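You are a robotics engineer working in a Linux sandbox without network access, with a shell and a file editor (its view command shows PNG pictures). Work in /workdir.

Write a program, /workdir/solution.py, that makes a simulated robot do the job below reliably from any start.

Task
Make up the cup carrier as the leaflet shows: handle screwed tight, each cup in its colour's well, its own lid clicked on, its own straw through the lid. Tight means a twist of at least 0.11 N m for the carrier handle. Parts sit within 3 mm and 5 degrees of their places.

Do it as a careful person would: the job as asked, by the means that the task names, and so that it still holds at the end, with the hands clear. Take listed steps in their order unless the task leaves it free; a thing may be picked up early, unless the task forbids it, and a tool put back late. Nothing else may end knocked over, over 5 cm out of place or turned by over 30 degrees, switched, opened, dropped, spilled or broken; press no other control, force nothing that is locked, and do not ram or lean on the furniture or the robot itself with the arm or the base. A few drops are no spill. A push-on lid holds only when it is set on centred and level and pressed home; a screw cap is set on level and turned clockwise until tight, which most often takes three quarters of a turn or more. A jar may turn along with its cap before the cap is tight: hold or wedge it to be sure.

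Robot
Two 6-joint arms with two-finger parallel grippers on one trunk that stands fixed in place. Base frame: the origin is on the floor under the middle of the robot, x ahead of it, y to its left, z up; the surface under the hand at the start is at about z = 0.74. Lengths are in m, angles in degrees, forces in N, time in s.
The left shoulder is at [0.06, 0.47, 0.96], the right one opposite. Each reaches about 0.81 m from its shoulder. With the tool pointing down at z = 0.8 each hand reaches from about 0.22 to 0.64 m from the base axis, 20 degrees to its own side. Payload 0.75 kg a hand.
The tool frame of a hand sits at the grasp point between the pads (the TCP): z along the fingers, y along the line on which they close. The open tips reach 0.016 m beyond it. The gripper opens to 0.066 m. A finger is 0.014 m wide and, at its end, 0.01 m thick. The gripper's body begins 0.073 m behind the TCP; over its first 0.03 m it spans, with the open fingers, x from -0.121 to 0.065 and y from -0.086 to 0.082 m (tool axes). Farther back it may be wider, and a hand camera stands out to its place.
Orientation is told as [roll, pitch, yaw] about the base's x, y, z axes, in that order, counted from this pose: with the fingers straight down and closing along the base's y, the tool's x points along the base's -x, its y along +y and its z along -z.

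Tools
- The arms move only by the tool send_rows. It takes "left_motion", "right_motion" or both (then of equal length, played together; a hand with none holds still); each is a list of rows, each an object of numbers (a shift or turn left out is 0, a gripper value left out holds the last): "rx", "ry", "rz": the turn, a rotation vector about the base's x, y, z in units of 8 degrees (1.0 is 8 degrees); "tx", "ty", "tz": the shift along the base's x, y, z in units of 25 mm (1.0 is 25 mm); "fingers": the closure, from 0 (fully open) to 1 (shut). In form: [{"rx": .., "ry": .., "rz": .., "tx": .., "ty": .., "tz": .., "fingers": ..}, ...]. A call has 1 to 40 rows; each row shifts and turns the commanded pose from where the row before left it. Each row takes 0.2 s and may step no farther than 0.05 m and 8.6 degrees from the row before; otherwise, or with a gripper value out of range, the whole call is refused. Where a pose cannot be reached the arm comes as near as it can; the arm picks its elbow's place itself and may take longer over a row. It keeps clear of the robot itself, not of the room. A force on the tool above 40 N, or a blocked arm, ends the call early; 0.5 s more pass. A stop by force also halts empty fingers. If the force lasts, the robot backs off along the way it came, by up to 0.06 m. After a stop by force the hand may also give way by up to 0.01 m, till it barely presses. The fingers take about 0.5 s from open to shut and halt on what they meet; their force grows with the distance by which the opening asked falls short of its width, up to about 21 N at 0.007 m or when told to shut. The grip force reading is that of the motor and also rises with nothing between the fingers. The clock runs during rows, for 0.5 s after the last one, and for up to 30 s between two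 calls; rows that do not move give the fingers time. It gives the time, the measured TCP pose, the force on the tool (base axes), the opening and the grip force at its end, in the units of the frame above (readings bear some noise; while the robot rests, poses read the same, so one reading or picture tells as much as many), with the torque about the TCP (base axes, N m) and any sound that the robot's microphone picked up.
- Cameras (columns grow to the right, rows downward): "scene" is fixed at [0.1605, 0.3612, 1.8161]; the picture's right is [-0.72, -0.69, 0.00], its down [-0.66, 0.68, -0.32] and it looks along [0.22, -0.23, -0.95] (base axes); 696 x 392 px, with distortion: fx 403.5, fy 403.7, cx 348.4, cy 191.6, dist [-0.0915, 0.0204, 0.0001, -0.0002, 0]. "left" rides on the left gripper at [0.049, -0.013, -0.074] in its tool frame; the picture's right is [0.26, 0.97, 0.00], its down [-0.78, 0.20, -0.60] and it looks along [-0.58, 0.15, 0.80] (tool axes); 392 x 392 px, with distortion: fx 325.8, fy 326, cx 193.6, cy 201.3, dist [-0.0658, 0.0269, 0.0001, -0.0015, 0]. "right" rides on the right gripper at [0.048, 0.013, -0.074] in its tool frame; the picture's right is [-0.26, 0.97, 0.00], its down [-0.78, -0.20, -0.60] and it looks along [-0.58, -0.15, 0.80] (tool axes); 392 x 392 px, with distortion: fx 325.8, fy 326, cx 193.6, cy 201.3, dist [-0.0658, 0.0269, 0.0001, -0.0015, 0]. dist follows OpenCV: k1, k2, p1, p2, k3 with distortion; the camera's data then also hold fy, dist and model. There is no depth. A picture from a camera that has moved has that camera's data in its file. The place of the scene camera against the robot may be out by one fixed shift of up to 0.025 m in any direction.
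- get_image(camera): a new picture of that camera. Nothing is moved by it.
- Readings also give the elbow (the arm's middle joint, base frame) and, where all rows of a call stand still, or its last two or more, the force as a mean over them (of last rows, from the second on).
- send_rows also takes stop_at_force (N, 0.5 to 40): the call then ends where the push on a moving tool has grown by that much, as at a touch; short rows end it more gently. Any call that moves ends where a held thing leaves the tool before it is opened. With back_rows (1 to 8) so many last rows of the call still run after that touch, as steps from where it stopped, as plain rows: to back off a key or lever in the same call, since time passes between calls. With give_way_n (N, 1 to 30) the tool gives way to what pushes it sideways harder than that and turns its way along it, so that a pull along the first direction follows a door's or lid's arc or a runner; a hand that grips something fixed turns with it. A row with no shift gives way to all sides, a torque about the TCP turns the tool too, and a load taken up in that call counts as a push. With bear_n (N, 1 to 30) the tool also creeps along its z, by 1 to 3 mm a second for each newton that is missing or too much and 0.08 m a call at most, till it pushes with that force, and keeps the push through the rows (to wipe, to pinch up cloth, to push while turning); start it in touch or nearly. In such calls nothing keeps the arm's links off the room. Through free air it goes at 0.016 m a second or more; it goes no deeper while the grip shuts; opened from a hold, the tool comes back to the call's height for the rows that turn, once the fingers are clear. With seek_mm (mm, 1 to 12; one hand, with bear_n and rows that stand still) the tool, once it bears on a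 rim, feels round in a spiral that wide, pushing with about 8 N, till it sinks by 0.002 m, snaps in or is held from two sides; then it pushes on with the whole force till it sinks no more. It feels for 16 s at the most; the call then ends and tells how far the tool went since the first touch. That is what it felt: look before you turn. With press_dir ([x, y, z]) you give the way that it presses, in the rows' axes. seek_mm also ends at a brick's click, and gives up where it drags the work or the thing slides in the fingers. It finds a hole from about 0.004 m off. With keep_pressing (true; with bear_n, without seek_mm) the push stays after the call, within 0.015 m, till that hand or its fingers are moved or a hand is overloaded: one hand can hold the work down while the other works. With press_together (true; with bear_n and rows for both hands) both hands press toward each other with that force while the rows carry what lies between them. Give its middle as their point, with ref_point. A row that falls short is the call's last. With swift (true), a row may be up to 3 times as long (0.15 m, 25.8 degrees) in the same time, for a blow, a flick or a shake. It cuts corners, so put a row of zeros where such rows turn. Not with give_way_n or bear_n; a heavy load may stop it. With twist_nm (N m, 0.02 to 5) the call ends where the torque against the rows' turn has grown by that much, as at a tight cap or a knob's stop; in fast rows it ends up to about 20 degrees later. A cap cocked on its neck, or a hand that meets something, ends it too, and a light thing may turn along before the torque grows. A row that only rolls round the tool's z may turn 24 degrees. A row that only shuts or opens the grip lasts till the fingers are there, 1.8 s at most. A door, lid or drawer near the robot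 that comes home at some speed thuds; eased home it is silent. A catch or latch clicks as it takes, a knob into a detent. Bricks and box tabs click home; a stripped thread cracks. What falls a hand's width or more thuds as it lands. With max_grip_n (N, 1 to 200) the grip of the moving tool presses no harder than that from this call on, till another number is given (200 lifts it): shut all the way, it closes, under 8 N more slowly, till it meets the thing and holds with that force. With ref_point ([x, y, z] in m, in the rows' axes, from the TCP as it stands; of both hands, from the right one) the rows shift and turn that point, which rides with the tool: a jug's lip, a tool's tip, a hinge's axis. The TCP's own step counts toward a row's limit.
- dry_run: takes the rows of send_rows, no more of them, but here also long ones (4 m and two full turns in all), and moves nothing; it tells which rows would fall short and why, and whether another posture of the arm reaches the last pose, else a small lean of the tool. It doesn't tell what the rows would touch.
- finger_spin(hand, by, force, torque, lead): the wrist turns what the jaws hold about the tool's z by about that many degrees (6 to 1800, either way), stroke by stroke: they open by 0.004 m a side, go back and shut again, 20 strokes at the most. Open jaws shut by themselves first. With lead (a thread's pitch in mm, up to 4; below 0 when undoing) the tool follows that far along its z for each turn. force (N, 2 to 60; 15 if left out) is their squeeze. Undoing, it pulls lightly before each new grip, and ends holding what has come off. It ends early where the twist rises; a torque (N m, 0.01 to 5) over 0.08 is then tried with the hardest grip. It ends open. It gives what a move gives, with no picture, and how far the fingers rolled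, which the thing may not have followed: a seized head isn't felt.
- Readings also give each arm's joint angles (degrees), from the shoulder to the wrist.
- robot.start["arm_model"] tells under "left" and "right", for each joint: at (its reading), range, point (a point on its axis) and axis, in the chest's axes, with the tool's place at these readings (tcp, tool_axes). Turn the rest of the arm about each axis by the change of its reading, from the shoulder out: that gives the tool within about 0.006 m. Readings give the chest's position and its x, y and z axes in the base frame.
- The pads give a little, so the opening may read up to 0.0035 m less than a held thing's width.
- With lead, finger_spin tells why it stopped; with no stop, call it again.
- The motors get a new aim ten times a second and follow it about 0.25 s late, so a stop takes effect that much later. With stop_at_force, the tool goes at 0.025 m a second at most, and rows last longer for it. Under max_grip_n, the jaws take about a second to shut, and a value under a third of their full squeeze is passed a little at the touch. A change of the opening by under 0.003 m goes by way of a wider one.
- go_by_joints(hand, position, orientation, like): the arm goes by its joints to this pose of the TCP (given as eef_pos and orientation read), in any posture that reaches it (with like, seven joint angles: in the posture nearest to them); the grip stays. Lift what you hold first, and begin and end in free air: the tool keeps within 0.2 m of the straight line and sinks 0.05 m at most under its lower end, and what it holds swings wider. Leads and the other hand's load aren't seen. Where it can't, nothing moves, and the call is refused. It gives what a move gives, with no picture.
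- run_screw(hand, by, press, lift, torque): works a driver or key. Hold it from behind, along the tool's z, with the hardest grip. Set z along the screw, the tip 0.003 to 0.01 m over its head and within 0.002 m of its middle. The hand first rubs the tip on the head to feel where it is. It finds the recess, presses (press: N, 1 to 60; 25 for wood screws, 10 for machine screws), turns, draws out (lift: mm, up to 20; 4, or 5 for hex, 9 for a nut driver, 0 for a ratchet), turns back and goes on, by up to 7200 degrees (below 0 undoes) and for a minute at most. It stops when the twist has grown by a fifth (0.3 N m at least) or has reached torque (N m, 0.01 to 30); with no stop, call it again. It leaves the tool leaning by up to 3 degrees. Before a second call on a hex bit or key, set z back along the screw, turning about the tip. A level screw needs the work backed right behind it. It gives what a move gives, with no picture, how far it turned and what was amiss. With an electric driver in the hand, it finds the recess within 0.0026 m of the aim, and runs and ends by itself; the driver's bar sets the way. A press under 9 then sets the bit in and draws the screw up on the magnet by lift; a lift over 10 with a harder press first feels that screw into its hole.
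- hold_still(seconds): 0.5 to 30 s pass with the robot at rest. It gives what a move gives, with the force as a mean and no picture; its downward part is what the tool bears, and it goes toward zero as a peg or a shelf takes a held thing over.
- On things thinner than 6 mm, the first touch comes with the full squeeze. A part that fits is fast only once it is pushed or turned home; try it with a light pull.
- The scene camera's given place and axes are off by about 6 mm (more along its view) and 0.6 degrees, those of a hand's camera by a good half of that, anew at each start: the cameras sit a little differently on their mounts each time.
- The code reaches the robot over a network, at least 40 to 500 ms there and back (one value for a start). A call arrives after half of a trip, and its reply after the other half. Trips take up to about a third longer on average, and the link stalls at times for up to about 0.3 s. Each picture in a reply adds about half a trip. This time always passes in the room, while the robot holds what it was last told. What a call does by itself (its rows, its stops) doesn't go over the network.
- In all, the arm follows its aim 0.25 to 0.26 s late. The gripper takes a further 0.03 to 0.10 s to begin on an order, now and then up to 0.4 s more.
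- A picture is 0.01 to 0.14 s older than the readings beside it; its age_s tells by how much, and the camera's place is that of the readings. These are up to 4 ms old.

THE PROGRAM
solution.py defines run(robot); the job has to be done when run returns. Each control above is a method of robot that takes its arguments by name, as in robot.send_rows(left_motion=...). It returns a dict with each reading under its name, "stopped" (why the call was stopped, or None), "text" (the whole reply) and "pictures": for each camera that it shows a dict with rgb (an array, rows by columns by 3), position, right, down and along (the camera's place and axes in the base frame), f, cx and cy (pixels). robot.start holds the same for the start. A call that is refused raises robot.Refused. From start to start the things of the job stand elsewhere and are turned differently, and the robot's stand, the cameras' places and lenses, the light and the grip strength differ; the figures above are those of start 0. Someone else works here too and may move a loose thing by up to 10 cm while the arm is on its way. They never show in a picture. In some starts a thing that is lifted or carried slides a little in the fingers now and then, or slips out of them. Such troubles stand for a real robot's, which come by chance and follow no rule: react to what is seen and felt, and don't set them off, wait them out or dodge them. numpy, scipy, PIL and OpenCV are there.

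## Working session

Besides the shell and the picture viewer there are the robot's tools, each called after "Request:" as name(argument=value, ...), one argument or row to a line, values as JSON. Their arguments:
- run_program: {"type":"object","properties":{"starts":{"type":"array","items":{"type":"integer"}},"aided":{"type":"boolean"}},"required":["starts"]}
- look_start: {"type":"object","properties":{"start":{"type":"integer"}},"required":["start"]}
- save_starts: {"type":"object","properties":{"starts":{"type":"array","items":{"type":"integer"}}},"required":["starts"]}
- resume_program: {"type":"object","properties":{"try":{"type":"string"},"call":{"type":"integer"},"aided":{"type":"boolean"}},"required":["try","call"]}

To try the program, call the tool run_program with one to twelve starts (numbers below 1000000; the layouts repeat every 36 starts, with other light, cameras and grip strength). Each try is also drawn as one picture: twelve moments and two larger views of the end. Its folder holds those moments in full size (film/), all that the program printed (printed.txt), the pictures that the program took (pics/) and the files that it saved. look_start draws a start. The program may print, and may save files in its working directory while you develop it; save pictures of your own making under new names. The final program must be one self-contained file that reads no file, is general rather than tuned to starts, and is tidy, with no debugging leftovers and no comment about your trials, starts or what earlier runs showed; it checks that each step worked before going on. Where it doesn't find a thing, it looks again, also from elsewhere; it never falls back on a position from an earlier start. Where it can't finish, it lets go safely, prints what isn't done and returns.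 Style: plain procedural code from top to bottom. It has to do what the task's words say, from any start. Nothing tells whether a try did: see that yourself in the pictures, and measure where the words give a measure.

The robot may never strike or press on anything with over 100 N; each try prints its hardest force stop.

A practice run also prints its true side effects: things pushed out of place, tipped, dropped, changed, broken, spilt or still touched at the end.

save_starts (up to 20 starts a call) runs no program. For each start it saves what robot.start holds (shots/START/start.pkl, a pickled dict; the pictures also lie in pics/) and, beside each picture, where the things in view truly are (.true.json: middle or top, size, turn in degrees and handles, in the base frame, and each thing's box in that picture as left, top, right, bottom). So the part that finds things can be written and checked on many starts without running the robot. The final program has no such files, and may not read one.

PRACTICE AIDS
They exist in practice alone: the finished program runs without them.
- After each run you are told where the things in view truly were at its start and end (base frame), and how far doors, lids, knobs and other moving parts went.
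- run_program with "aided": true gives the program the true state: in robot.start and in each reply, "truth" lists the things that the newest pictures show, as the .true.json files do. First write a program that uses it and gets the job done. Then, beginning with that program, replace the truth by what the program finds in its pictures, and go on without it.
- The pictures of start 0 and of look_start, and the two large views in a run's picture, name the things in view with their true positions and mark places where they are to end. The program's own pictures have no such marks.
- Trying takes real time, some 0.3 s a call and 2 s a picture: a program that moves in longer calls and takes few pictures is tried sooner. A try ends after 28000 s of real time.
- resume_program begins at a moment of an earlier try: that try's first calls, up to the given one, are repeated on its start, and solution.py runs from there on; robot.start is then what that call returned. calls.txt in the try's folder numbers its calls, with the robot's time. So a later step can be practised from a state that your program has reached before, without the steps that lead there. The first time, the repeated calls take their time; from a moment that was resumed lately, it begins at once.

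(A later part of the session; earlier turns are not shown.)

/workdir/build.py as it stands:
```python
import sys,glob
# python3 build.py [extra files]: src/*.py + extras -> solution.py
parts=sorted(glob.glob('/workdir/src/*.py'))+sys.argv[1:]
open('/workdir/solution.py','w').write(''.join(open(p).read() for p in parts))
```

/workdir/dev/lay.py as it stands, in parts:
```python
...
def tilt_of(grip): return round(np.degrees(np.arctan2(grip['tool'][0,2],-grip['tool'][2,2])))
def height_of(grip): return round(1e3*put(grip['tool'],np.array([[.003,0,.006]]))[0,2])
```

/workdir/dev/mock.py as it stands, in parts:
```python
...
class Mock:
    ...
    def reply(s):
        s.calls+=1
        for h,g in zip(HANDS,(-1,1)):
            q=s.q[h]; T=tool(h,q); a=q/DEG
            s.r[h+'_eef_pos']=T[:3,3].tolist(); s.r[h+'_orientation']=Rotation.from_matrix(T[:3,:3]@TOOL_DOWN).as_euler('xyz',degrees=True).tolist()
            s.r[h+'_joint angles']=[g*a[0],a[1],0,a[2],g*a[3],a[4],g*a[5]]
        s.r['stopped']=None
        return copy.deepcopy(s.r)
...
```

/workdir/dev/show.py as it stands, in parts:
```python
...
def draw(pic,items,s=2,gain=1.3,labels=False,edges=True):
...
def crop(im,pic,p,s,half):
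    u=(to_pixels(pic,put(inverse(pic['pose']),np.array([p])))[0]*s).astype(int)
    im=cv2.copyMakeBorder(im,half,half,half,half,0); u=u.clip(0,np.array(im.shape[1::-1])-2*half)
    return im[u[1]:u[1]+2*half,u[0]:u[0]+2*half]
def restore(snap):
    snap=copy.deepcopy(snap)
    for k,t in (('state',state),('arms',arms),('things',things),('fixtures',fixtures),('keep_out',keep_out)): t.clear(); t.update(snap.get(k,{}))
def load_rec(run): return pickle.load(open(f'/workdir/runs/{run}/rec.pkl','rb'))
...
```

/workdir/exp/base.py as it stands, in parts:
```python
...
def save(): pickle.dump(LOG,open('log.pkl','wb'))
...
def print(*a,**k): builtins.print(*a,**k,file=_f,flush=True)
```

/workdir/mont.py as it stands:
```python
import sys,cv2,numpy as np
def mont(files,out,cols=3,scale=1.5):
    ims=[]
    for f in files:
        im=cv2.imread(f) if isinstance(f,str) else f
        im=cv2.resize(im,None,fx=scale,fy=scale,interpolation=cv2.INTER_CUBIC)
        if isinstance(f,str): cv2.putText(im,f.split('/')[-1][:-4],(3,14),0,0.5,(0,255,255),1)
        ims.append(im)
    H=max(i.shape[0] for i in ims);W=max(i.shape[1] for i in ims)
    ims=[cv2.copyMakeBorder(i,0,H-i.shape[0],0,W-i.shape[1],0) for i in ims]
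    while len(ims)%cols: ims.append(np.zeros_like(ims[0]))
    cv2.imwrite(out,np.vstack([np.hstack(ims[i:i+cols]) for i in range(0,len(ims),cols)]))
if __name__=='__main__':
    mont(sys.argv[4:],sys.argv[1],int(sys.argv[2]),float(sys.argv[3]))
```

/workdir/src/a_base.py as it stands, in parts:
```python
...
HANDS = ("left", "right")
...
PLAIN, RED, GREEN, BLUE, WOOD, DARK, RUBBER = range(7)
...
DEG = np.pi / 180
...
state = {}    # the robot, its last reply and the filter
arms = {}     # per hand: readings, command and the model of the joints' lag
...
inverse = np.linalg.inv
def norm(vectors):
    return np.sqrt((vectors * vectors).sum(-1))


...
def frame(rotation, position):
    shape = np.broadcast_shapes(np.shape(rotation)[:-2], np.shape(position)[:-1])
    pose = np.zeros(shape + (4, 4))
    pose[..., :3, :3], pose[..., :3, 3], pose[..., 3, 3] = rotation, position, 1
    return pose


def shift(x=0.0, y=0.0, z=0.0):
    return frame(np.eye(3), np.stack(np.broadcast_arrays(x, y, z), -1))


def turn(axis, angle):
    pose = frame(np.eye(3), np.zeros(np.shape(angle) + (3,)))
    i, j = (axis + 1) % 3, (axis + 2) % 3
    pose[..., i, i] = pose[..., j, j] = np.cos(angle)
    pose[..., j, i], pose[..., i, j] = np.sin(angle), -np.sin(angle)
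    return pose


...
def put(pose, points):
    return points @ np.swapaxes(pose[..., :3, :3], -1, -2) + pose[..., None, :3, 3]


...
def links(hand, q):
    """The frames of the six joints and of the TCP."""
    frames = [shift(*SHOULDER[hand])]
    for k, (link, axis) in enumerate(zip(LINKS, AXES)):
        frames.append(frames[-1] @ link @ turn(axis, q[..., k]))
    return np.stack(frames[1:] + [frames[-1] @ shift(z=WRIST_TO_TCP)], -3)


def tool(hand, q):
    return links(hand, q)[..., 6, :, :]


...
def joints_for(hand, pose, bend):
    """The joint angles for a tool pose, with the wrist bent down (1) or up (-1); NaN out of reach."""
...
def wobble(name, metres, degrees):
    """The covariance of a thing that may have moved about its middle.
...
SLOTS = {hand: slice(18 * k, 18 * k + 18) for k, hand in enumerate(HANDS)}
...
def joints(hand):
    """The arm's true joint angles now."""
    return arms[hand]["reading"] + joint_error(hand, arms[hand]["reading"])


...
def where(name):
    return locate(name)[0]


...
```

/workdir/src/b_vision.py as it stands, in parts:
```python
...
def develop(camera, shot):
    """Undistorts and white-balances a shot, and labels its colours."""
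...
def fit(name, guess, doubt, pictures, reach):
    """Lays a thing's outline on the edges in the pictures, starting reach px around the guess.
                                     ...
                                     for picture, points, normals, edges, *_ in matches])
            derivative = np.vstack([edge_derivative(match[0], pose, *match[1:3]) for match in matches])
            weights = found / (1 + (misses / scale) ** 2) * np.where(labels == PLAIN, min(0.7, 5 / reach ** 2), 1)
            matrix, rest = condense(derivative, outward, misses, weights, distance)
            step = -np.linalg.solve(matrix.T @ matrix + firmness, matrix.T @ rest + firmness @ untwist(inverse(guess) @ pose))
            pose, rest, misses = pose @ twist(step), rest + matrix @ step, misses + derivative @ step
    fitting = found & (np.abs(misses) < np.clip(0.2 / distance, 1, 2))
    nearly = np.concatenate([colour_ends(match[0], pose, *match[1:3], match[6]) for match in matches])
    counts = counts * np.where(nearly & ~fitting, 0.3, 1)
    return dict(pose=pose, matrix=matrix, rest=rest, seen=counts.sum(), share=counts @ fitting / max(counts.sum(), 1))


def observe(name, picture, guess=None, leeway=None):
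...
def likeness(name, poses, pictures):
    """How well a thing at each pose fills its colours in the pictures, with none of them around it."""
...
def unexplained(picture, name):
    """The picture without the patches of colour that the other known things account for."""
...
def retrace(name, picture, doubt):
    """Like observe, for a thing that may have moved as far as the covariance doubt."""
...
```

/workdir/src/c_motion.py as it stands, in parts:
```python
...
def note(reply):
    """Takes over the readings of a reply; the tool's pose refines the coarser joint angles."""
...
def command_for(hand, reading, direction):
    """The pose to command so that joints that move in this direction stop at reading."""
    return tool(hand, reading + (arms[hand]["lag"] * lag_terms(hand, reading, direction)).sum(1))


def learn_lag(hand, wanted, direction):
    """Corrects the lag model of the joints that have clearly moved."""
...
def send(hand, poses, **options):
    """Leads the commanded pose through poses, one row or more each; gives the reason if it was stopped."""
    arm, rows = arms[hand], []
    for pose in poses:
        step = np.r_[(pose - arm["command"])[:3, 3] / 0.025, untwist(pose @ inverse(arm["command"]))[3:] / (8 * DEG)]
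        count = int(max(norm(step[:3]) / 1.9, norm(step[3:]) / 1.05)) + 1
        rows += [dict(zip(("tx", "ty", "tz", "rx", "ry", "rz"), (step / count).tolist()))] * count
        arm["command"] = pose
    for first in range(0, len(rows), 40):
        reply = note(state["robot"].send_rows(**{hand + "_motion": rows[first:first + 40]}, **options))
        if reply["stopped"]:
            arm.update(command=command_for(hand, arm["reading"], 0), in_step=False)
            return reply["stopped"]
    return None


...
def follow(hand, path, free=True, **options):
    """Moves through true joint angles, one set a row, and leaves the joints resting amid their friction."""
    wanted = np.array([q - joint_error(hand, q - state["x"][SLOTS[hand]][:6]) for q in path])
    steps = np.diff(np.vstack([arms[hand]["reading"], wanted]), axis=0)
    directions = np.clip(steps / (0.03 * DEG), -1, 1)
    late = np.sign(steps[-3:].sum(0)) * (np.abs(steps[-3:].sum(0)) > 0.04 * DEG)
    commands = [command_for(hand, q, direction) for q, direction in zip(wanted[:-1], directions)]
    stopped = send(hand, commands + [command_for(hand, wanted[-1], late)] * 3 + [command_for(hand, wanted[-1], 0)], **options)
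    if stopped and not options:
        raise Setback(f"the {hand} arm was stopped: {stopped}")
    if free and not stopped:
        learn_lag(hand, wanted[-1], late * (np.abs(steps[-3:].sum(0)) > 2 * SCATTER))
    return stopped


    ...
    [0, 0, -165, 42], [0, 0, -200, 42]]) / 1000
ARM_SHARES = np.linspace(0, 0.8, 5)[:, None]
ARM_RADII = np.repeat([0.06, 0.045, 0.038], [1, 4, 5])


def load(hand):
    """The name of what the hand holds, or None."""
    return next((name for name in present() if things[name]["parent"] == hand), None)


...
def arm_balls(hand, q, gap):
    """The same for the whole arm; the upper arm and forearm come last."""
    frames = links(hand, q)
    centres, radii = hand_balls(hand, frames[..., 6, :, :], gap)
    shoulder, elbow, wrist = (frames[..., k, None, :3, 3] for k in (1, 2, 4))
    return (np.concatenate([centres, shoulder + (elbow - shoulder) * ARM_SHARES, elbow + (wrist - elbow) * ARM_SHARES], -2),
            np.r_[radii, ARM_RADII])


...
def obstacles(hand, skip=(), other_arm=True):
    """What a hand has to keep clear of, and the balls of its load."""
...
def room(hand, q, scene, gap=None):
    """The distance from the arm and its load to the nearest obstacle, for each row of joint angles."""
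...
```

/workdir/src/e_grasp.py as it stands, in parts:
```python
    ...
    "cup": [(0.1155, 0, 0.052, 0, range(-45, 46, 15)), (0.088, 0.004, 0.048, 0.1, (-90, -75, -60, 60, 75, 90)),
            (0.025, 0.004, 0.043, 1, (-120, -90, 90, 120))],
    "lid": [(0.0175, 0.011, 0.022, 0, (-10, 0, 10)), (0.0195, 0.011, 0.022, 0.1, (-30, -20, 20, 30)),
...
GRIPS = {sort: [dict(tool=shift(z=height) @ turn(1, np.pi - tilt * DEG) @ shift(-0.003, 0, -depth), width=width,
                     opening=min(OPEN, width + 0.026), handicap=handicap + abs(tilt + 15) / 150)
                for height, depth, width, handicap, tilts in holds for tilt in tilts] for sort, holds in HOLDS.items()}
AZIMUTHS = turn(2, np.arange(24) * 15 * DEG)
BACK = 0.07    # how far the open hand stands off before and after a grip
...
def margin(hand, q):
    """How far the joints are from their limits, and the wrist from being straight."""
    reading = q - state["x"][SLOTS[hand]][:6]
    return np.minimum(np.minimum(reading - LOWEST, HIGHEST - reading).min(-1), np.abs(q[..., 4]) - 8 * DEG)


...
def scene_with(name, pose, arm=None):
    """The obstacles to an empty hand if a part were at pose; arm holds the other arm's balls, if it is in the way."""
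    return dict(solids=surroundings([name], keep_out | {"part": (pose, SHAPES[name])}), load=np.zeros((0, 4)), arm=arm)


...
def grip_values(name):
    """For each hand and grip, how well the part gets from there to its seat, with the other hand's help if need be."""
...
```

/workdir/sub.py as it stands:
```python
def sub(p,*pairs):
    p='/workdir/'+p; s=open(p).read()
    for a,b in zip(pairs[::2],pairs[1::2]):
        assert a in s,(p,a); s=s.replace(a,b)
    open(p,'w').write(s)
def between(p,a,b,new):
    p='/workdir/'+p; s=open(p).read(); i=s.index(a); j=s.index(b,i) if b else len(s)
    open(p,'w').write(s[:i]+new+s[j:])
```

View /workdir/runs/028_start49/film.png

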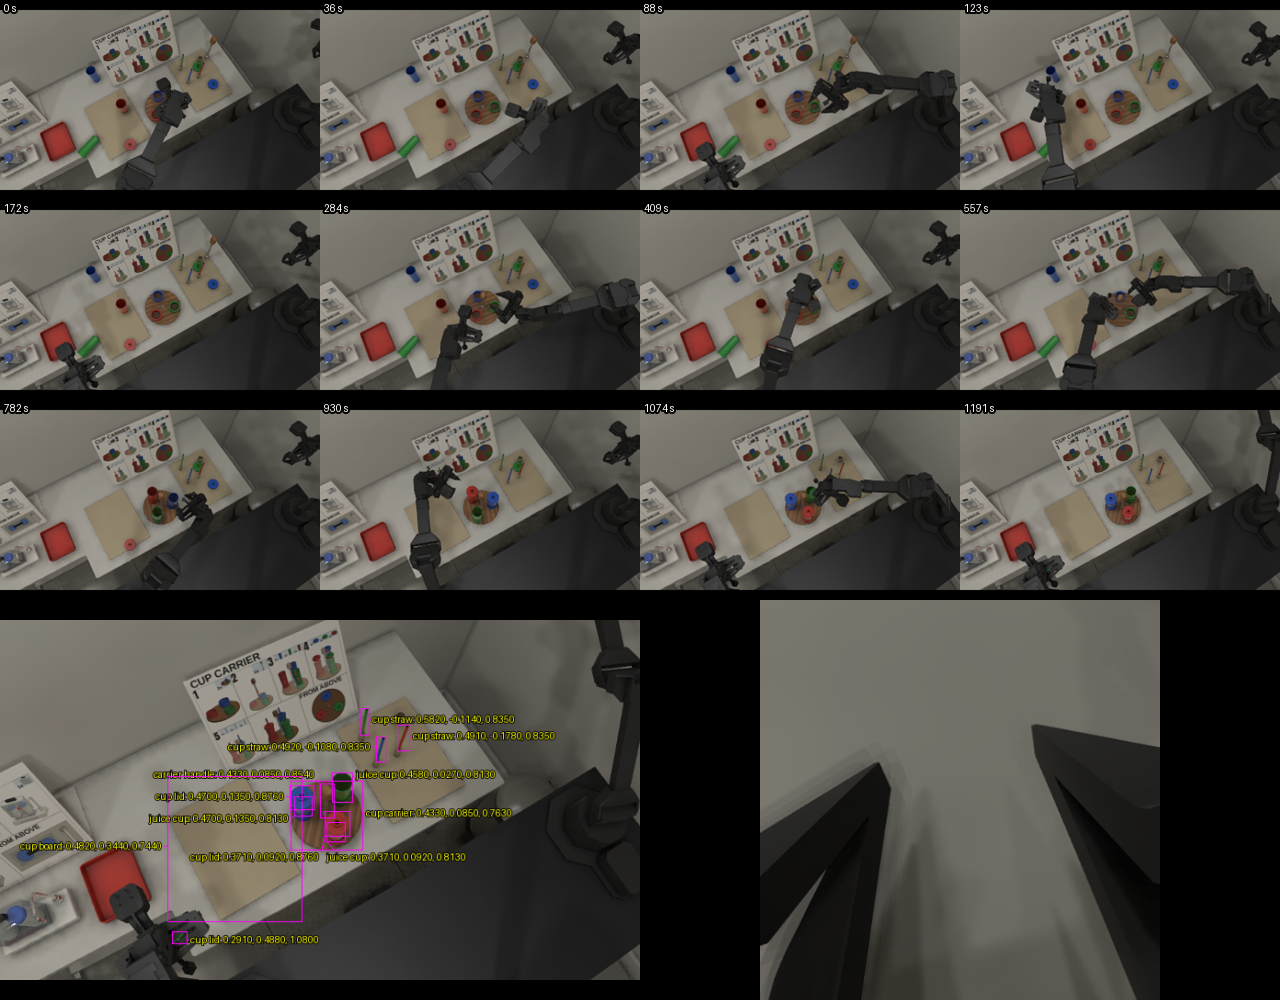

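```bash
cd /workdir; ls -la runs/028_start49/rec.pkl; awk '/^\[(35[6-9]|36[0-9]|37[0-4]) /' runs/028_start49/log.txt | grep -v "obs left \(red\|blue\|handle\|tray\)\|obs right \(red\|blue\|handle\|tray\)" | sed -e 's/ yaw.*//' -e 's/  */ /g' | cut -c1-170
```

```text
-rw-r--r-- 1 agent agent 83821718 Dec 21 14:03 runs/028_start49/rec.pkl
[356 1131s] fingers 0 right gap 20.5 grip 24.3 F [-5.9, -2.0, -0.1] T [-0.06, -0.18, -0.02]
[356 1131s] == close_on right green lid h24 t-20 gap 20.5 q [21. 59. 50. 19. 78. 67.]
[357 1133s] move right 4 err [ 0.46 -0.57 -0.19] dq [-0.01 -0.14 0.26 -0.16 -0.33 0.01] q [21. 56. 50. 18. 81. 68.] F [9.8, 3.1, -1.8]
[359 1143s] move right 45 err [-0.88 0.55 -3.24] dq [ 0.06 0.32 -0.03 0.12 -0.03 -0.23] q [ 57. 43. 55. -9. 66. -152.] F [0.9, 1.9, -1.8]
[360 1145s] obs right carrier False 0.00/115 [434. 85.1 761.7] err [ 1. 0.1 -1.3] tilt 0.2/0
[362 1158s] move left 20 err [-1.57 2.55 -0.33] dq [-0.09 -0.74 0.27 1.4 -0.6 -1.97] q [-27. -6. 142. -79. 43. 81.] F [0.8, -0.7, -2.4]
[363 1160s] obs left carrier True 0.77/138 [435.5 84.5 761.7] err [ 2.5 -0.5 -1.3] tilt 0.3/0
[363 1161s] obs left green lid True 0.88/34 [419.3 26.2 898.4] err [ 1.3 -0.8 0.4] tilt 0.5/1
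[364 1171s] move left 11 err [-1.28 3.18 -1.47] dq [-0.01 -0.39 0.55 0.91 -0.57 -0.74] q [-29. 8. 123. -66. 29. 128.] F [-1.1, 0.5, -1.0]
[365 1173s] obs left carrier True 0.95/80 [435.1 86.3 761.8] err [ 2.1 1.3 -1.2] tilt 0.2/0
[365 1174s] obs left green cup True 0.98/76 [459.6 29.1 811.8] err [ 1.6 2.1 -1.2] tilt 0.2/0
[365 1174s] obs left green lid True 1.00/43 [420.3 27.3 898.7] err [ 2.3 0.3 -0.3] tilt 0.7/1
[365 1174s] == SETBACK in install the carrier has moved
[366 1178s] move right 1 err [ 0.94 0.7 -0.14] dq [ 0.01 -0.04 0.19 -0.19 -0.54 0.07] q [ 57. 42. 54. -9. 65. -152.] F [5.7, 8.7, 0.7]
[367 1186s] move left 25 err [ 0.46 -1.06 1.4 ] dq [-0.13 0.13 -0.35 -0.17 0.24 0.34] q [ 5. -35. 115. -0. 85. 0.] F [-0.4, -1.0, 0.0]
[368 1195s] move left 18 err [-1.33 -1.4 0.49] dq [-0.15 -0.13 0.09 -0.2 0.02 0.1 ] q [-29. 19. 74. 5. 89. 79.] F [-2.6, 0.5, -2.3]
[371 1208s] move left 44 err [ -2.4 -0.43 -10.89] dq [-0.19 1.24 -0.56 -0.19 0.18 0.9 ] q [ -99. 62. 29. 62. 81. -168.] F [-1.2, -5.8, -4.6]
[373 1214s] STOP stopped in row 12 (left hand): the force on the tool passed its limit at 40 N (the readings are from after the stop) (hand on the other arm); the command
[373 1214s] == SETBACK in look_again the left arm was stopped: stopped in row 12 (left hand): the force on the tool passed its limit at 40 N (the readings are from after 
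```

```bash
cd /workdir; awk '/^\[(39[4-9]|4[01][0-9]) /' runs/028_start49/log.txt | grep  "move\|==\|fingers" | sed -e 's/ yaw.*//' -e 's/  */ /g' | cut -c1-190; python3 - <<'E'
import pickle
R=pickle.load(open('/workdir/runs/028_start49/rec.pkl','rb'))
for i in range(397,404):
    r=R[i]; print(i+1,r['name'],r['r'].get('right_joint angles'),r['text'][:0],{k:v for k,v in r['r'].items() if k not in('pictures','truth') and not k.startswith(('left','right','chest'))})
E
```

```text
[394 1304s] fingers 0 left gap 56.9 grip 23.8 F [0.4, -1.9, 0.0] T [0.01, 0.07, -0.11]
[394 1304s] == close_on left green lid h7 t60 gap 56.9 q [-61. 26. 101. -39. -62. 62.]
[395 1306s] fingers 0.048 right gap 47.5 grip 0.1 F [-1.0, -2.1, -1.7] T [0.19, -0.1, 0.08]
[396 1309s] move right 8 err [ 7.92 -4.71 2.17] dq [-1.52 -0.23 0. 1.8 -0.9 -1.25] q [ 58. 12. 71. -23. 54. 116.] F [5.3, 7.5, 4.7]
[397 1314s] move right 19 err [ 6.48 -4.71 1.47] dq [-1.89 1.76 -1.48 0.67 0.56 -1.1 ] q [ 3. -33. 114. 1. 86. -1.] F [0.5, 0.5, -0.6]
[397 1314s] == hand_over [ 452.2 7.1 1085. ] err [-2.8 0.1 -0. ] tilt 53.7/53
[398 1323s] move left 14 err [ 0.66 0.53 -0.72] dq [ 0.05 -0. 0.16 0.1 -0.2 -0.21] q [-45. 31. 62. -7. 50. 65.] F [5.0, -4.3, 0.8]
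[399 1325s] fingers 0.048 right gap 47.4 grip 0.0 F [0.2, -0.1, -0.6] T [-0.05, -0.11, -0.03]
[400 1328s] move right 20 err [ 73.71 -178.76 34.03] dq [-16.44 -21.34 -3.42 27.82 58.48 -22.39] q [ 26. -0. 115. 13. 3. -22.] F [0.7, -0.2, 3.8]
[401 1332s] move right 10 err [ 71.29 -175.58 17.96] dq [-15.8 -20.04 -2.9 17.74 58.58 -12.77] q [ 26. 1. 116. 3. 3. -13.] F [4.4, 2.2, -3.5]
[402 1336s] move right 9 err [ 72.86 -177.87 16.63] dq [-16.08 -19.84 -3.11 15.94 58.98 -10.47] q [ 26. 1. 116. 2. 3. -10.] F [3.8, 1.9, -2.2]
[402 1336s] == SETBACK in close_on the right arm does not get to its goal
[403 1341s] move right 13 err [ 63.73 -166.2 24.25] dq [-17.57 37.66 -35.24 -26.25 29.06 -15.78] q [-13. 3. 80. -26. 114. -16.] F [5.4, -2.4, 4.1]
[404 1343s] move right 8 err [ 97.71 -246.55 37.29] dq [-22.18 58.76 -58.45 -49.02 40.95 -28.5 ] q [-17. 24. 57. -49. 126. -29.] F [-11.3, 4.3, -6.6]
[405 1344s] move right 12 err [ 99.34 -250.31 37.95] dq [-22.36 59.66 -59.53 -50.26 41.16 -29.02] q [-17. 25. 55. -50. 126. -29.] F [-8.0, 3.6, -2.4]
[405 1344s] == SETBACK in look_again the right arm does not get to its goal
[406 1345s] move right 12 err [ 100.5 -256.2 37.33] dq [-22.75 60.76 -60.47 -51.83 41.23 -30.2 ] q [-18. 26. 55. -52. 126. -30.] F [-12.8, 4.2, -6.6]
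[407 1347s] move right 12 err [ 101.76 -260.77 37.49] dq [-23.04 61.66 -61.45 -53.09 41.29 -30.71] q [-18. 27. 54. -53. 126. -31.] F [-8.9, 2.9, -4.1]
[408 1348s] move right 12 err [ 103.31 -266.46 36.63] dq [-23.35 62.87 -62.43 -54.85 41.35 -31.61] q [-18. 28. 53. -55. 126. -32.] F [-12.8, 4.1, -6.7]
[408 1348s] == SETBACK in look_again the right arm does not get to its goal
[409 1349s] move right 12 err [ 104.09 -271.02 37.19] dq [-23.56 63.7 -63.13 -56.51 41.33 -32.73] q [-19. 29. 52. -57. 126. -33.] F [-12.7, 4.3, -5.8]
[410 1350s] move right 13 err [ 106.64 -282.3 36.75] dq [-24.34 65.94 -65.46 -59.54 41.33 -34.4 ] q [-19. 31. 50. -60. 126. -34.] F [-13.3, 5.4, -5.1]
[411 1352s] move right 13 err [ 109.92 -292.24 36.8 ] dq [-24.86 68.28 -67.92 -62.93 41.35 -36.23] q [-20. 33. 47. -63. 126. -36.] F [-13.1, 4.8, -4.7]
[411 1352s] == SETBACK in look_again the right arm does not get to its goal
[412 1353s] move right 14 err [ 113.18 -303.14 37.37] dq [-25.54 70.98 -71.14 -66.63 41.42 -38.52] q [-21. 36. 44. -67. 126. -39.] F [-15.1, 5.4, -4.7]
[413 1354s] move right 14 err [ 116.15 -312.47 38.32] dq [-26.07 73.36 -74.05 -70.01 41.27 -40.91] q [-21. 38. 41. -70. 126. -41.] F [-14.7, 5.8, -5.0]
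[414 1355s] move right 15 err [ 124.39 -324.78 37.64] dq [-26.77 80.23 -83.48 -77.81 42.66 -45.69] q [-22. 45. 32. -78. 128. -46.] F [-24.3, 18.6, -8.2]
[414 1355s] == SETBACK in look_again the right arm does not get to its goal
[415 1356s] == SETBACK in look_again the right arm was stopped: stopped in row 2 (right hand): the force on the tool passed its limit at 47 N (the readings are from after the stop); the comm
[416 1364s] move left 22 err [ 0.51 1.2 -2.84] dq [ 0.65 0.09 0.48 -0.4 -0.47 0.67] q [ 6. -35. 115. -0. 85. 1.] F [-1.7, 0.9, -1.1]
[417 1366s] fingers 0.048 right gap 45.9 grip 0.0 F [-1.1, 4.2, -2.7] T [-0.33, -0.25, 0.6]
[417 1366s] == SETBACK in free_hand the right arm cannot reach
398 send_rows [1.3, -34.0, 0.0, 114.5, 6.3, 84.9, 2.2]  {'stopped': None, 'time_s': 1150.8, 'stops so far': '1, the hardest at 40 N'}
399 send_rows [1.2, -34.0, 0.0, 114.5, 6.3, 85.0, 2.2]  {'stopped': None, 'time_s': 1152.0, 'stops so far': '1, the hardest at 40 N'}
400 send_rows [23.9, -1.0, 0.0, 116.3, 19.1, 2.3, -18.8]  {'stopped': None, 'time_s': 1155.3, 'stops so far': '1, the hardest at 40 N'}
401 send_rows [24.6, 0.3, 0.0, 116.8, 9.0, 2.4, -9.2]  {'stopped': None, 'time_s': 1160.1, 'stops so far': '1, the hardest at 40 N'}
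402 send_rows [24.3, 0.5, 0.0, 116.6, 7.2, 2.8, -6.9]  {'stopped': None, 'time_s': 1164.8, 'stops so far': '1, the hardest at 40 N'}
403 send_rows [-14.4, 1.9, 0.0, 80.7, -20.7, 113.4, -12.5]  {'stopped': None, 'time_s': 1170.0, 'stops so far': '1, the hardest at 40 N'}
404 send_rows [-19.0, 23.0, 0.0, 57.5, -43.5, 125.3, -25.2]  {'stopped': None, 'time_s': 1171.4, 'stops so far': '1, the hardest at 40 N'}
```

```bash
cd /workdir; python3 - <<'E'
import pickle,re,glob,collections
R=pickle.load(open('/workdir/runs/028_start49/rec.pkl','rb'))
for i in (370,372,399,400,403):
    print(i+1,R[i]['name'],len((R[i]['k'].get('left_motion') or R[i]['k'].get('right_motion') or [])),repr(R[i]['text'][-260:]))
print([k for k in R[399]['r']])
for i in list(range(328,366)):
    for t in R[i]['r'].get('truth',[]):
        if t['name']=='cup carrier': print(i+1,t['centre'],t['yaw'],end=' | ')
E
echo; awk '/^\[(3[34][0-9]|35[0-5]) /' runs/028_start49/log.txt | grep  "carrier\|==" | sed -e 's/  */ /g' | cut -c1-150
```

```text
371 send_rows 7 "oint angles: [55.3, 41.3, 0.0, 55.6, -3.8, 64.6, -148.4]\nright_elbow: [0.1976, -0.269, 1.1447]\nleft joints allow a turn about the tool's z of: [340.0, -10.0]\nchest position: [0.0, -0.0001, 0.9601]\nchest axes: [[1.0, 0.0, 0.0], [0.0, 1.0, 0.0], [0.0, 0.0, 1.0]]"
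373 send_rows 40 '.0], [0.0, 1.0, 0.0], [0.0, 0.0, 1.0]]\nstops so far: 1, the hardest at 40 N\nstopped in row 12 (left hand): the force on the tool passed its limit at 40 N (the readings are from after the stop) (hand on the other arm); the commanded pose is now the measured one'
400 send_rows 23 "se from this posture; short by 0.006 m and 1.0 degrees)\nright joints allow a turn about the tool's z of: [240.0, -170.0]\nchest position: [0.0, -0.0001, 0.9601]\nchest axes: [[1.0, 0.0, 0.0], [0.0, 1.0, 0.0], [0.0, 0.0, 1.0]]\nstops so far: 1, the hardest at 40 N"
401 send_rows 17 " 9.0, 2.4, -9.2]\nright_elbow: [0.1143, -0.4462, 1.2617]\nright joints allow a turn about the tool's z of: [230.0, -170.0]\nchest position: [0.0, -0.0001, 0.9601]\nchest axes: [[1.0, 0.0, 0.0], [0.0, 1.0, 0.0], [0.0, 0.0, 1.0]]\nstops so far: 1, the hardest at 40 N"
404 send_rows 15 " is at the shoulder); short by 0.007 m and 2.0 degrees)\nright joints allow a turn about the tool's z of: [200.0, -150.0]\nchest position: [0.0, -0.0001, 0.9601]\nchest axes: [[1.0, 0.0, 0.0], [0.0, 1.0, 0.0], [0.0, 0.0, 1.0]]\nstops so far: 1, the hardest at 40 N"
['stopped', 'time_s', 'left_eef_pos', 'left_orientation', 'left_contact_force', 'left_torque', 'left_finger_gap', 'left_grasp_force', 'left_joint angles', 'left_elbow', 'right_eef_pos', 'right_orientation', 'right_contact_force', 'right_torque', 'right_finger_gap', 'right_grasp_force', 'right_joint angles', 'right_elbow', 'right hand out of reach, approached as far as the arm can', "right joints allow a turn about the tool's z of", 'chest position', 'chest axes', 'stops so far', 'truth', 'pictures']
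329 [0.44, 0.095, 0.763] 165.0 | 330 [0.44, 0.095, 0.763] 165.0 | 331 [0.44, 0.095, 0.763] 165.0 | 332 [0.44, 0.095, 0.763] 165.0 | 333 [0.44, 0.095, 0.763] 165.0 | 334 [0.44, 0.095, 0.763] 165.0 | 335 [0.44, 0.095, 0.763] 165.0 | 336 [0.44, 0.095, 0.763] 165.0 | 337 [0.44, 0.095, 0.763] 165.0 | 338 [0.44, 0.095, 0.763] 165.0 | 339 [0.437, 0.084, 0.763] -17.0 | 340 [0.433, 0.085, 0.763] -37.0 | 341 [0.433, 0.085, 0.763] -37.0 | 342 [0.433, 0.085, 0.763] -37.0 | 343 [0.433, 0.085, 0.763] -37.0 | 344 [0.433, 0.085, 0.763] -37.0 | 345 [0.433, 0.085, 0.763] -37.0 | 346 [0.433, 0.085, 0.763] -37.0 | 347 [0.433, 0.085, 0.763] -37.0 | 348 [0.433, 0.085, 0.763] -37.0 | 349 [0.433, 0.085, 0.763] -37.0 | 350 [0.433, 0.085, 0.763] -37.0 | 351 [0.433, 0.085, 0.763] -37.0 | 352 [0.433, 0.085, 0.763] -37.0 | 353 [0.433, 0.085, 0.763] -37.0 | 354 [0.433, 0.085, 0.763] -37.0 | 355 [0.433, 0.085, 0.763] -37.0 | 356 [0.433, 0.085, 0.763] -37.0 | 357 [0.433, 0.085, 0.763] -37.0 | 358 [0.433, 0.085, 0.763] -37.0 | 359 [0.433, 0.085, 0.763] -37.0 | 360 [0.433, 0.085, 0.763] -37.0 | 361 [0.433, 0.085, 0.763] -37.0 | 362 [0.433, 0.085, 0.763] -37.0 | 363 [0.433, 0.085, 0.763] -37.0 | 364 [0.433, 0.085, 0.763] -37.0 | 365 [0.433, 0.085, 0.763] -37.0 | 366 [0.433, 0.085, 0.763] -37.0 | 
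[330 1050s] obs left carrier True 1.00/38 [440.8 96.2 761.5] err [ 0.8 1.2 -1.5] tilt 0.2/0 yaw 165.0 age 0
[330 1050s] == install DONE blue lid in blue cup: [ -0.1 -0. 111.1] tilt 0.1 | [423.7 35.9 874.8] err [ 0.7 0.9 -1.2] tilt 0.1/0 yaw 158.0 age 0
[330 1055s] == plan_step 240 green lid
[330 1056s] == plan_stroke left h180 t0 q [-45. 38. 56. 2. 86. -98.] 240
[334 1072s] obs left carrier True 0.91/102 [440.1 96.1 761.9] err [ 0.1 1.1 -1.1] tilt 0.2/0 yaw 165.0 age 0
[336 1075s] obs left carrier True 0.87/111 [439.8 95.8 761.8] err [-0.2 0.8 -1.2] tilt 0.2/0 yaw 165.0 age 0
[344 1103s] obs left carrier False 0.12/97 [439.7 95.6 761.7] err [-0.3 0.6 -1.3] tilt 0.2/0 yaw 165.0 age 8
[345 1105s] obs scene carrier True 0.75/24 [434. 85.1 761.7] err [ 1. 0.1 -1.3] tilt 0.2/0 yaw -37.0 age 0
[345 1105s] == stroke along 239 pried 0 total 1133 handle in carrier: [ 0. 0. 13.5] tilt 0.0 | [434. 85.1 761.7] err [ 1. 0.1 -1.3] tilt 0.2/0 yaw -37
```

```bash
cd /workdir; python3 - <<'E'
import pickle,re,glob,collections
R=pickle.load(open('/workdir/runs/028_start49/rec.pkl','rb'))
print({h:[j['range'] for j in R[-1]['start']['arm_model'][h]['joints']] if 'joints' in R[-1]['start']['arm_model'][h] else R[-1]['start']['arm_model'][h].keys() for h in ('left',)})
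for i in (368,369,370,371,372,373,374):
    r=R[i]; print(i+1,r['name'],len((r['k'].get('left_motion') or r['k'].get('right_motion') or [])),r['r'].get('left_joint angles'),r['r'].get('right_joint angles'),[(k,v) for k,v in r['r'].items() if 'reach' in k])
for f in sorted(glob.glob('/workdir/runs/02[4-8]*/rec.pkl')):
    R=pickle.load(open(f,'rb'))[:-1]
    print(f[14:25],[(i+1,v[:12],v[-32:]) for i,r in enumerate(R) for k,v in r['r'].items() if 'reach' in k][:5])
E
```

```text
{'left': dict_keys(['at', 'range', 'point', 'axis', 'slides', 'tcp', 'tool_axes'])}
369 get_image 0 None None []
370 send_rows 40 [95.3, 51.7, 0.0, 27.5, -54.8, 81.4, 153.2] [55.3, 41.3, 0.0, 55.6, -3.8, 64.6, -148.4] []
371 send_rows 7 [97.4, 61.4, 0.0, 29.6, -57.7, 80.4, 166.6] [55.3, 41.3, 0.0, 55.6, -3.8, 64.6, -148.4] []
372 get_image 0 None None []
373 send_rows 40 [95.8, 52.0, 0.0, 26.1, -60.4, 69.8, 151.7] [54.9, 40.7, 0.0, 55.6, -3.7, 64.6, -148.4] []
374 go_by_joints 0 [95.8, 52.1, 0.0, 26.2, -60.3, 69.2, 151.8] [54.6, 40.6, 0.0, 55.6, -3.7, 64.6, -148.4] []
375 send_rows 40 [7.1, -25.8, 0.0, 102.8, -5.1, 81.6, 17.1] [54.6, 40.6, 0.0, 55.7, -3.6, 64.6, -148.4] []
024_start20 []
024_start26 []
025_start20 []
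025_start62 []
026_start47 []
026_start54 []
027_start50 []
027_start54 []
028_start38 []
028_start49 [(400, 'row 12 (row ', 'hort by 0.006 m and 1.0 degrees)'), (404, 'row 3 (row 3', 'hort by 0.007 m and 2.0 degrees)'), (405, 'row 1 (row 1', 'hort by 0.031 m and 7.0 degrees)'), (406, 'row 1 (row 1', 'hort by 0.029 m and 7.0 degrees)'), (407, 'row 1 (row 1', 'hort by 0.028 m and 7.0 degrees)')]
028_start55 []
028_start68 []
```

```bash
cd /workdir; python3 build.py; cd dev; cat > t46.py <<'E'
from show import *
np.set_printoptions(precision=3,suppress=True,linewidth=200)
R=pickle.load(open('/workdir/runs/028_start49/rec.pkl','rb'))
def restore(snap):
    for k,t in (('state',state),('arms',arms),('things',things),('fixtures',fixtures),('keep_out',keep_out)): t.clear(); t.update(copy.deepcopy(snap[k]))
restore(R[371]['snap']); note(R[372]['r'])
ql,qr=joints('left'),joints('right'); print(ql/DEG,qr/DEG)
cl,rl=arm_balls('left',ql,arms['left']['gap']); cr,rr=arm_balls('right',qr,arms['right']['gap'])
D=norm(cl[:,None]-cr)-rl[:,None]-rr
F=links('right',qr)
for k in np.argsort(D.min(1))[:5]:
    j=D[k].argmin(); print(k,len(cl),j,'gap %.3f'%D[k,j],'r',rl[k],cl[k],'in upper',put(inverse(F[1]),cl[[k]])[0],'in fore',put(inverse(F[2]),cl[[k]])[0])
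print(tool('left',ql)); print(R[372]['r']['left_contact_force'],R[372]['r']['right_contact_force'])
print(R[-1]['start']['arm_model']['left']['range'])
E
python3 t46.py
```

```text
[ -97.14    52.641   25.418   64.359   70.279 -153.037] [  56.78    41.44    54.583   -9.245   65.305 -151.718]
12 55 51 gap 0.030 r -0.002 [ 0.164 -0.211  1.118] in upper [0.101 0.055 0.299] in fore [0.024 0.055 0.033]
13 55 50 gap 0.031 r -0.002 [ 0.16  -0.216  1.117] in upper [0.097 0.056 0.295] in fore [0.025 0.056 0.027]
15 55 50 gap 0.034 r 0.001 [ 0.152 -0.212  1.121] in upper [0.093 0.065 0.297] in fore [0.021 0.065 0.025]
14 55 51 gap 0.034 r 0.001 [ 0.156 -0.206  1.122] in upper [0.098 0.065 0.303] in fore [0.02  0.065 0.032]
17 55 50 gap 0.038 r 0.004 [ 0.142 -0.207  1.127] in upper [0.088 0.076 0.3  ] in fore [0.016 0.076 0.023]
[[-0.573 -0.216  0.791  0.147]
 [-0.814  0.267 -0.517 -0.197]
 [-0.099 -0.939 -0.329  1.091]
 [ 0.     0.     0.     1.   ]]
[1.7, 12.5, -4.4] [-1.3, 0.4, -0.6]
[[-175.0, 175.0], [-104.0, 70.0], [0.0, 0.0], [2.0, 178.0], [-175.0, 175.0], [-105.0, 126.0], [-175.0, 175.0]]
```

```bash
cd /workdir; ls runs/028_start49/film | head -20; python3 - <<'E'
from PIL import Image
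import glob
f=sorted(glob.glob('/workdir/runs/027_start54/film/*.png'))
print(f[:3], Image.open(f[0]).size)
ims=[Image.open(f[i]).crop((250,0,620,260)).resize((740,520),Image.LANCZOS).point(lambda v:min(255,v*2)) for i in (2,9)]
o=Image.new('RGB',(1480,520)); o.paste(ims[0],(0,0)); o.paste(ims[1],(740,0)); o.save('/workdir/v/a.png')
E
```

```text
00_0s.png
01_36s.png
02_88s.png
03_123s.png
04_172s.png
05_284s.png
06_409s.png
07_557s.png
08_782s.png
09_930s.png
10_1074s.png
11_1191s.png
['/workdir/runs/027_start54/film/00_0s.png', '/workdir/runs/027_start54/film/01_46s.png', '/workdir/runs/027_start54/film/02_94s.png'] (640, 400)
```

```bash
cd /workdir; python3 - <<'E'
from sub import *
sub('src/c_motion.py',
'''ARM_SHARES = np.linspace(0, 0.8, 5)[:, None]
ARM_RADII = np.repeat([0.06, 0.045, 0.038], [1, 4, 5])
''','''UPPER_ARM_BALLS = np.array([[0, 0, 0, 62], [5, 0, 75, 56], [10, 0, 150, 58], [15, 0, 225, 62], [5, 0, 298, 62]]) / 1000
FOREARM_BALLS = np.array([[0, 0, z, radius] for z, radius in ((0, 65), (60, 56), (120, 47), (180, 40), (240, 38))]) / 1000
''',
'''    shoulder, elbow, wrist = (frames[..., k, None, :3, 3] for k in (1, 2, 4))
    return (np.concatenate([centres, shoulder + (elbow - shoulder) * ARM_SHARES, elbow + (wrist - elbow) * ARM_SHARES], -2),
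            np.r_[radii, ARM_RADII])
''','''    upper, fore = put(frames[..., 1, :, :], UPPER_ARM_BALLS[:, :3]), put(frames[..., 2, :, :], FOREARM_BALLS[:, :3])
    return np.concatenate([centres, upper, fore], -2), np.r_[radii, UPPER_ARM_BALLS[:, 3], FOREARM_BALLS[:, 3]]
''',
'''        if reply["stopped"]:
            arm.update(command=command_for(hand, arm["reading"], 0), in_step=False)
            return reply["stopped"]
''','''        if reply["stopped"] or "out of reach" in reply["text"]:    # either one resets the commands
            for each in HANDS:
                arms[each].update(command=command_for(each, arms[each]["reading"], 0), in_step=False)
            return reply["stopped"]
''',
'''    if free and not stopped:
        learn_lag(''','''    if free and np.abs(arms[hand]["reading"] - wanted[-1]).max() > 1.5 * DEG:
        arms[hand]["in_step"] = False
    if free and arms[hand]["in_step"]:
        learn_lag(''')
E
python3 build.py; cd dev; cat >> show.py <<'E'
def restore(snap):
    for k,t in (('state',state),('arms',arms),('things',things),('fixtures',fixtures),('keep_out',keep_out)): t.clear(); t.update(copy.deepcopy(snap[k]))
def records(run): return pickle.load(open('/workdir/runs/%s/rec.pkl'%run,'rb'))
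np.set_printoptions(precision=3,suppress=True,linewidth=200)
E
cat > t47.py <<'E'
from lay import *
R=records('028_start38'); restore(R[-1]['snap'])
n='blue cup'; print(where(n)); print({k:(v[0][:3,3]-v[1][0]['size'][:3]*[1,1,0]) for k,v in (keep_out|fixtures).items()})
print('park room',room('left',np.array([[5,-35,115,0,85,0]])*DEG,obstacles('left',other_arm=False)))
v=grip_values(n); sc=scene_with(n,where(n))
for i,g in enumerate(GRIPS['cup']):
    tools=where(n)@AZIMUTHS@g['tool']
    stages=np.stack([tools,shift(z=.03)@tools,tools@shift(z=-BACK)],1)
    q=np.concatenate([joints_for('left',stages,b) for b in (1,-1)]); m=np.nan_to_num(margin('left',q).min(1),nan=-9)
    ok=m>-0.3; r=room('left',q[ok,0],sc,g['opening']) if ok.any() else []
    print(height_of(g),tilt_of(g),'val %.1f %.1f'%(v['left'][i],v['right'][i]),[(round(a/DEG),round(b*1e3)) for a,b in sorted(zip(m[ok],r),key=lambda e:-e[1])[:4]])
E
python3 t47.py; cd ..; python3 - <<'E'
from PIL import Image
Image.open('/workdir/runs/028_start38/film.png').crop((0,600,1280,1000)).save('/workdir/v/a.png')
E
```

```text
[[-0.126 -0.017  0.992  0.727]
 [ 0.946 -0.305  0.115  0.363]
 [ 0.3    0.952  0.054  0.765]
 [ 0.     0.     0.     1.   ]]
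{'camera pole': array([-0.24, -0.05,  0.  ]), 'side wall': array([-1., -2.,  0.]), 'back wall': array([ 0.929, -2.   ,  0.   ]), 'next leaflet': array([0.699, 0.572, 0.   ]), 'next workplace': array([0.2  , 0.722, 0.   ]), 'trunk': array([-0.375, -0.6  ,  0.   ]), 'leaflet': array([ 0.723, -0.193,  0.74 ]), "leaflet's stand": array([ 0.824, -0.193,  0.74 ]), 'rack': array([ 0.533, -0.241,  0.74 ])}
park room [0.038]
111 -45 val -2.3 0.4 []
110 -30 val -2.2 -2.2 []
110 -15 val -2.1 -2.1 []
110 0 val -2.2 -2.2 []
110 15 val -2.3 -2.3 []
110 30 val -2.4 -2.4 []
111 45 val -2.5 -0.2 []
88 -90 val -4.8 -6.7 []
87 -75 val -12.1 -9.6 []
87 -60 val -12.0 -9.5 []
87 60 val -12.2 -2.0 []
87 75 val -12.3 -9.8 []
88 90 val -7.1 -7.1 []
26 -120 val -5.3 -7.8 [(-4, 14), (-4, 14), (-2, 12), (-12, 12)]
25 -90 val -5.1 -7.6 []
25 90 val -5.3 -7.8 []
26 120 val -5.5 -8.0 [(-6, 14), (-6, 14), (0, 13), (-12, 13)]
```

View /workdir/v/a.png

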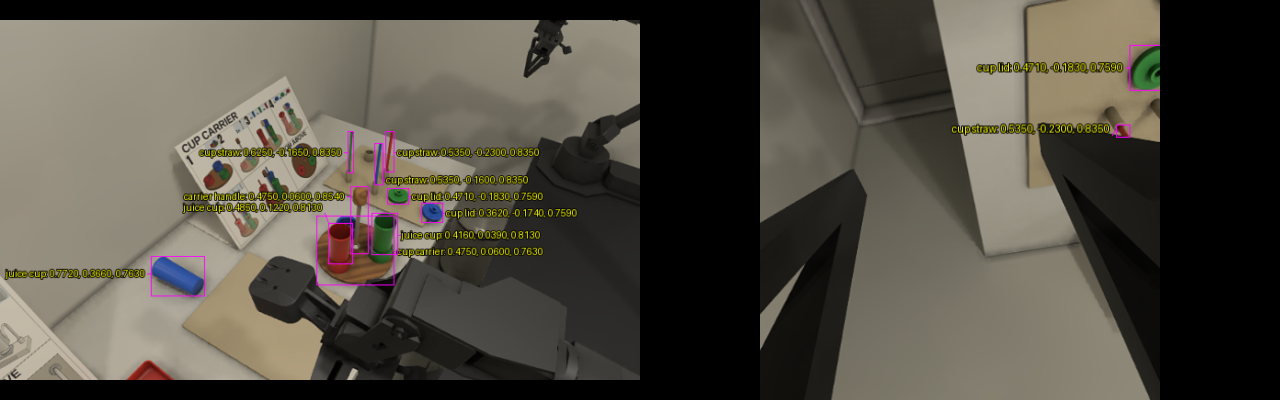

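```bash
cd /workdir; python3 - <<'E'
from sub import *
sub('src/e_grasp.py',
'''            (0.025, 0.004, 0.043, 1, (-120, -90, 90, 120))],''',
'''            (0.025, 0.004, 0.043, 1, (-120, -90, 90, 120)), (0.012, 0.008, 0.042, 1, (-155, -140, 140, 155))],''')
sub('src/b_vision.py',
'''    counts = counts * np.where(nearly & ~fitting, 0.3, 1)
''','''    counts = counts * np.where(nearly & ~fitting, 0.3, 1)
    if name == "carrier":    # its rim fits however it is turned
        counts = counts * np.where(labels == WOOD, 0.3, 1)
''')
E
python3 build.py; cd dev; python3 t47.py | tail -5; cat > t48.py <<'E'
from show import *
import re
for run in sys.argv[1:]:
    R=records(run); out=[]
    idx=[int(m.group(1)) for m in re.finditer(r'\[(\d+) \d+s\] == stroke along',open('/workdir/runs/%s/log.txt'%run).read())]
    for i in idx:
        j=i-1
        while R[j]['name']!='send_rows': j-=1
        r=R[j+1]; restore(r['snap'])
        if not state['tight']: continue
        cam=r['k']['camera']; pic=develop(cam+' camera',r['r']['pictures'][cam])
        tr=[t['yaw'] for k in range(j,min(j+12,len(R)-1)) for t in R[k]['r'].get('truth',[]) if t['name']=='cup carrier'][0]
        yaw=lambda: np.degrees(np.arctan2(where('carrier')[1,0],where('carrier')[0,0]))
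        y0=yaw(); v=retrace('carrier',pic,wobble('carrier',0.012,25)); s=SLOTS['carrier'].stop-1
        out.append('%d %s pre %.0f post %.1f sd %.1f'%(j+2,v,(y0-tr+180)%360-180,(yaw()-tr+180)%360-180,np.sqrt(state['P'][s,s])/DEG))
    print(run,' | '.join(out))
E
python3 t48.py 028_start49 027_start50 028_start55 028_start68
```

```text
26 120 val -5.5 -8.0 [(-6, 14), (-6, 14), (0, 13), (-12, 13)]
10 -155 val -5.6 -8.1 [(-4, -38), (-4, -38), (4, -40), (-5, -40)]
10 -140 val -5.5 -8.0 [(7, -9), (7, -9), (-2, -9), (-2, -9)]
10 140 val -5.7 -8.2 [(7, 14), (7, 14), (-2, 14), (-2, 14)]
10 155 val -5.8 -8.3 [(-8, -1), (6, -1), (-7, -2), (6, -2)]
028_start49 240 True pre -3 post -0.1 sd 0.5 | 344 False pre -38 post -37.9 sd 4.0
027_start50 384 None pre -23 post -23.5 sd 4.0 | 397 None pre -20 post -20.0 sd 4.0 | 410 True pre 0 post -0.1 sd 0.1 | 453 None pre -1 post -0.5 sd 4.0 | 467 None pre -4 post -4.4 sd 4.0 | 566 None pre -16 post -15.6 sd 4.0 | 579 None pre -29 post -28.7 sd 4.0 | 618 None pre -14 post -14.4 sd 4.0 | 631 None pre 0 post 0.3 sd 4.0 | 711 None pre -15 post -15.0 sd 4.0 | 727 None pre -12 post -12.3 sd 4.0 | 740 None pre -7 post -7.0 sd 4.0 | 791 None pre -27 post -27.1 sd 4.0 | 805 None pre -12 post -11.7 sd 4.0
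028_start55 366 None pre -2 post -2.2 sd 4.0 | 463 None pre 0 post 0.1 sd 4.0 | 479 None pre -1 post -0.9 sd 4.0 | 597 None pre -18 post -17.7 sd 4.0 | 610 None pre -2 post -2.5 sd 4.0
028_start68 355 None pre -4 post -4.2 sd 4.0 | 368 None pre -0 post -0.5 sd 4.0 | 383 True pre -4 post -1.2 sd 0.2 | 464 None pre -4 post -4.3 sd 4.0 | 611 None pre -4 post -3.6 sd 4.0 | 630 None pre -1 post -1.3 sd 4.0
```

```bash
cd /workdir/dev; sed -n 8,24p show.py; cat > t49.py <<'E'
from show import *
R=records('028_start49'); ims=[]
for i in (343,344):
    r=R[i]; restore(r['snap']); cam=r['k']['camera']; pic=develop(cam+' camera',r['r']['pictures'][cam])
    T0=where('carrier'); T=T0@turn(2,38*DEG); T[:2,3]=[.434,.085]
    bare=[unexplained(pic,'carrier')]
    a=np.arange(-20,60,6)
    P=np.array([frame((T0@turn(2,x*DEG))[:3,:3],T[:3,3]) for x in a])
    print(cam,a,likeness('carrier',P,bare).round(2),likeness('carrier',P,[pic]).round(2),sep='\n')
    f=fit('carrier',T,wobble('carrier',.003,3),bare,10); print(f['share'],f['seen'])
    ims.append(draw(pic,[('carrier',T)],s=1 if cam=='scene' else 1))
cv2.imwrite('/workdir/v/a.png',cv2.resize(np.hstack(ims),None,fx=1.3,fy=1.3))
E
python3 t49.py
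```

```text
def draw(pic,items,s=2,gain=1.3,labels=False,edges=True):
    im=PAL[pic['labels']] if labels else (pic['rgb']*gain).clip(0,255).astype(np.uint8)[:,:,::-1]
    im=cv2.resize(im,None,fx=s,fy=s,interpolation=cv2.INTER_NEAREST if labels else cv2.INTER_CUBIC)
    for name,T in items:
        P,n,l=outline(name,T,pic,surroundings([name]))
        if not len(P): continue
        uv=to_pixels(pic,put(inverse(pic['pose'])@T,P)); off,found,bare=find_edges(pic,uv,n,l,2.5)
        for u,o,f,b in zip(uv,off,found,bare):
            c=(255,255,0) if not b else (0,255,255) if f and abs(o)<1 else (255,0,255)
            cv2.circle(im,tuple(((u+.5)*s-.5).round().astype(int)),1,c,-1)
    return im
def crop(im,pic,p,s,half):
    u=(to_pixels(pic,put(inverse(pic['pose']),np.array([p])))[0]*s).astype(int)
    im=cv2.copyMakeBorder(im,half,half,half,half,0); u=u.clip(0,np.array(im.shape[1::-1])-2*half)
    return im[u[1]:u[1]+2*half,u[0]:u[0]+2*half]
def restore(snap):
    snap=copy.deepcopy(snap)
left
[-20 -14  -8  -2   4  10  16  22  28  34  40  46  52  58]
[-0.    0.01  0.02  0.02 -0.02  0.02  0.06  0.07  0.06  0.04  0.05  0.09  0.1   0.13]
[0.01 0.05 0.09 0.1  0.02 0.01 0.1  0.13 0.13 0.12 0.09 0.11 0.12 0.14]
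0.06436781609195402 87.0
scene
[-20 -14  -8  -2   4  10  16  22  28  34  40  46  52  58]
[ 0.01 -0.01 -0.01 -0.03 -0.02  0.03  0.01  0.01  0.03  0.09  0.08  0.08  0.05  0.05]
[-0.02 -0.03 -0.04 -0.01 -0.01 -0.01 -0.03  0.01  0.05  0.13  0.11  0.08  0.03  0.04]
0.9310344827586207 14.5
```

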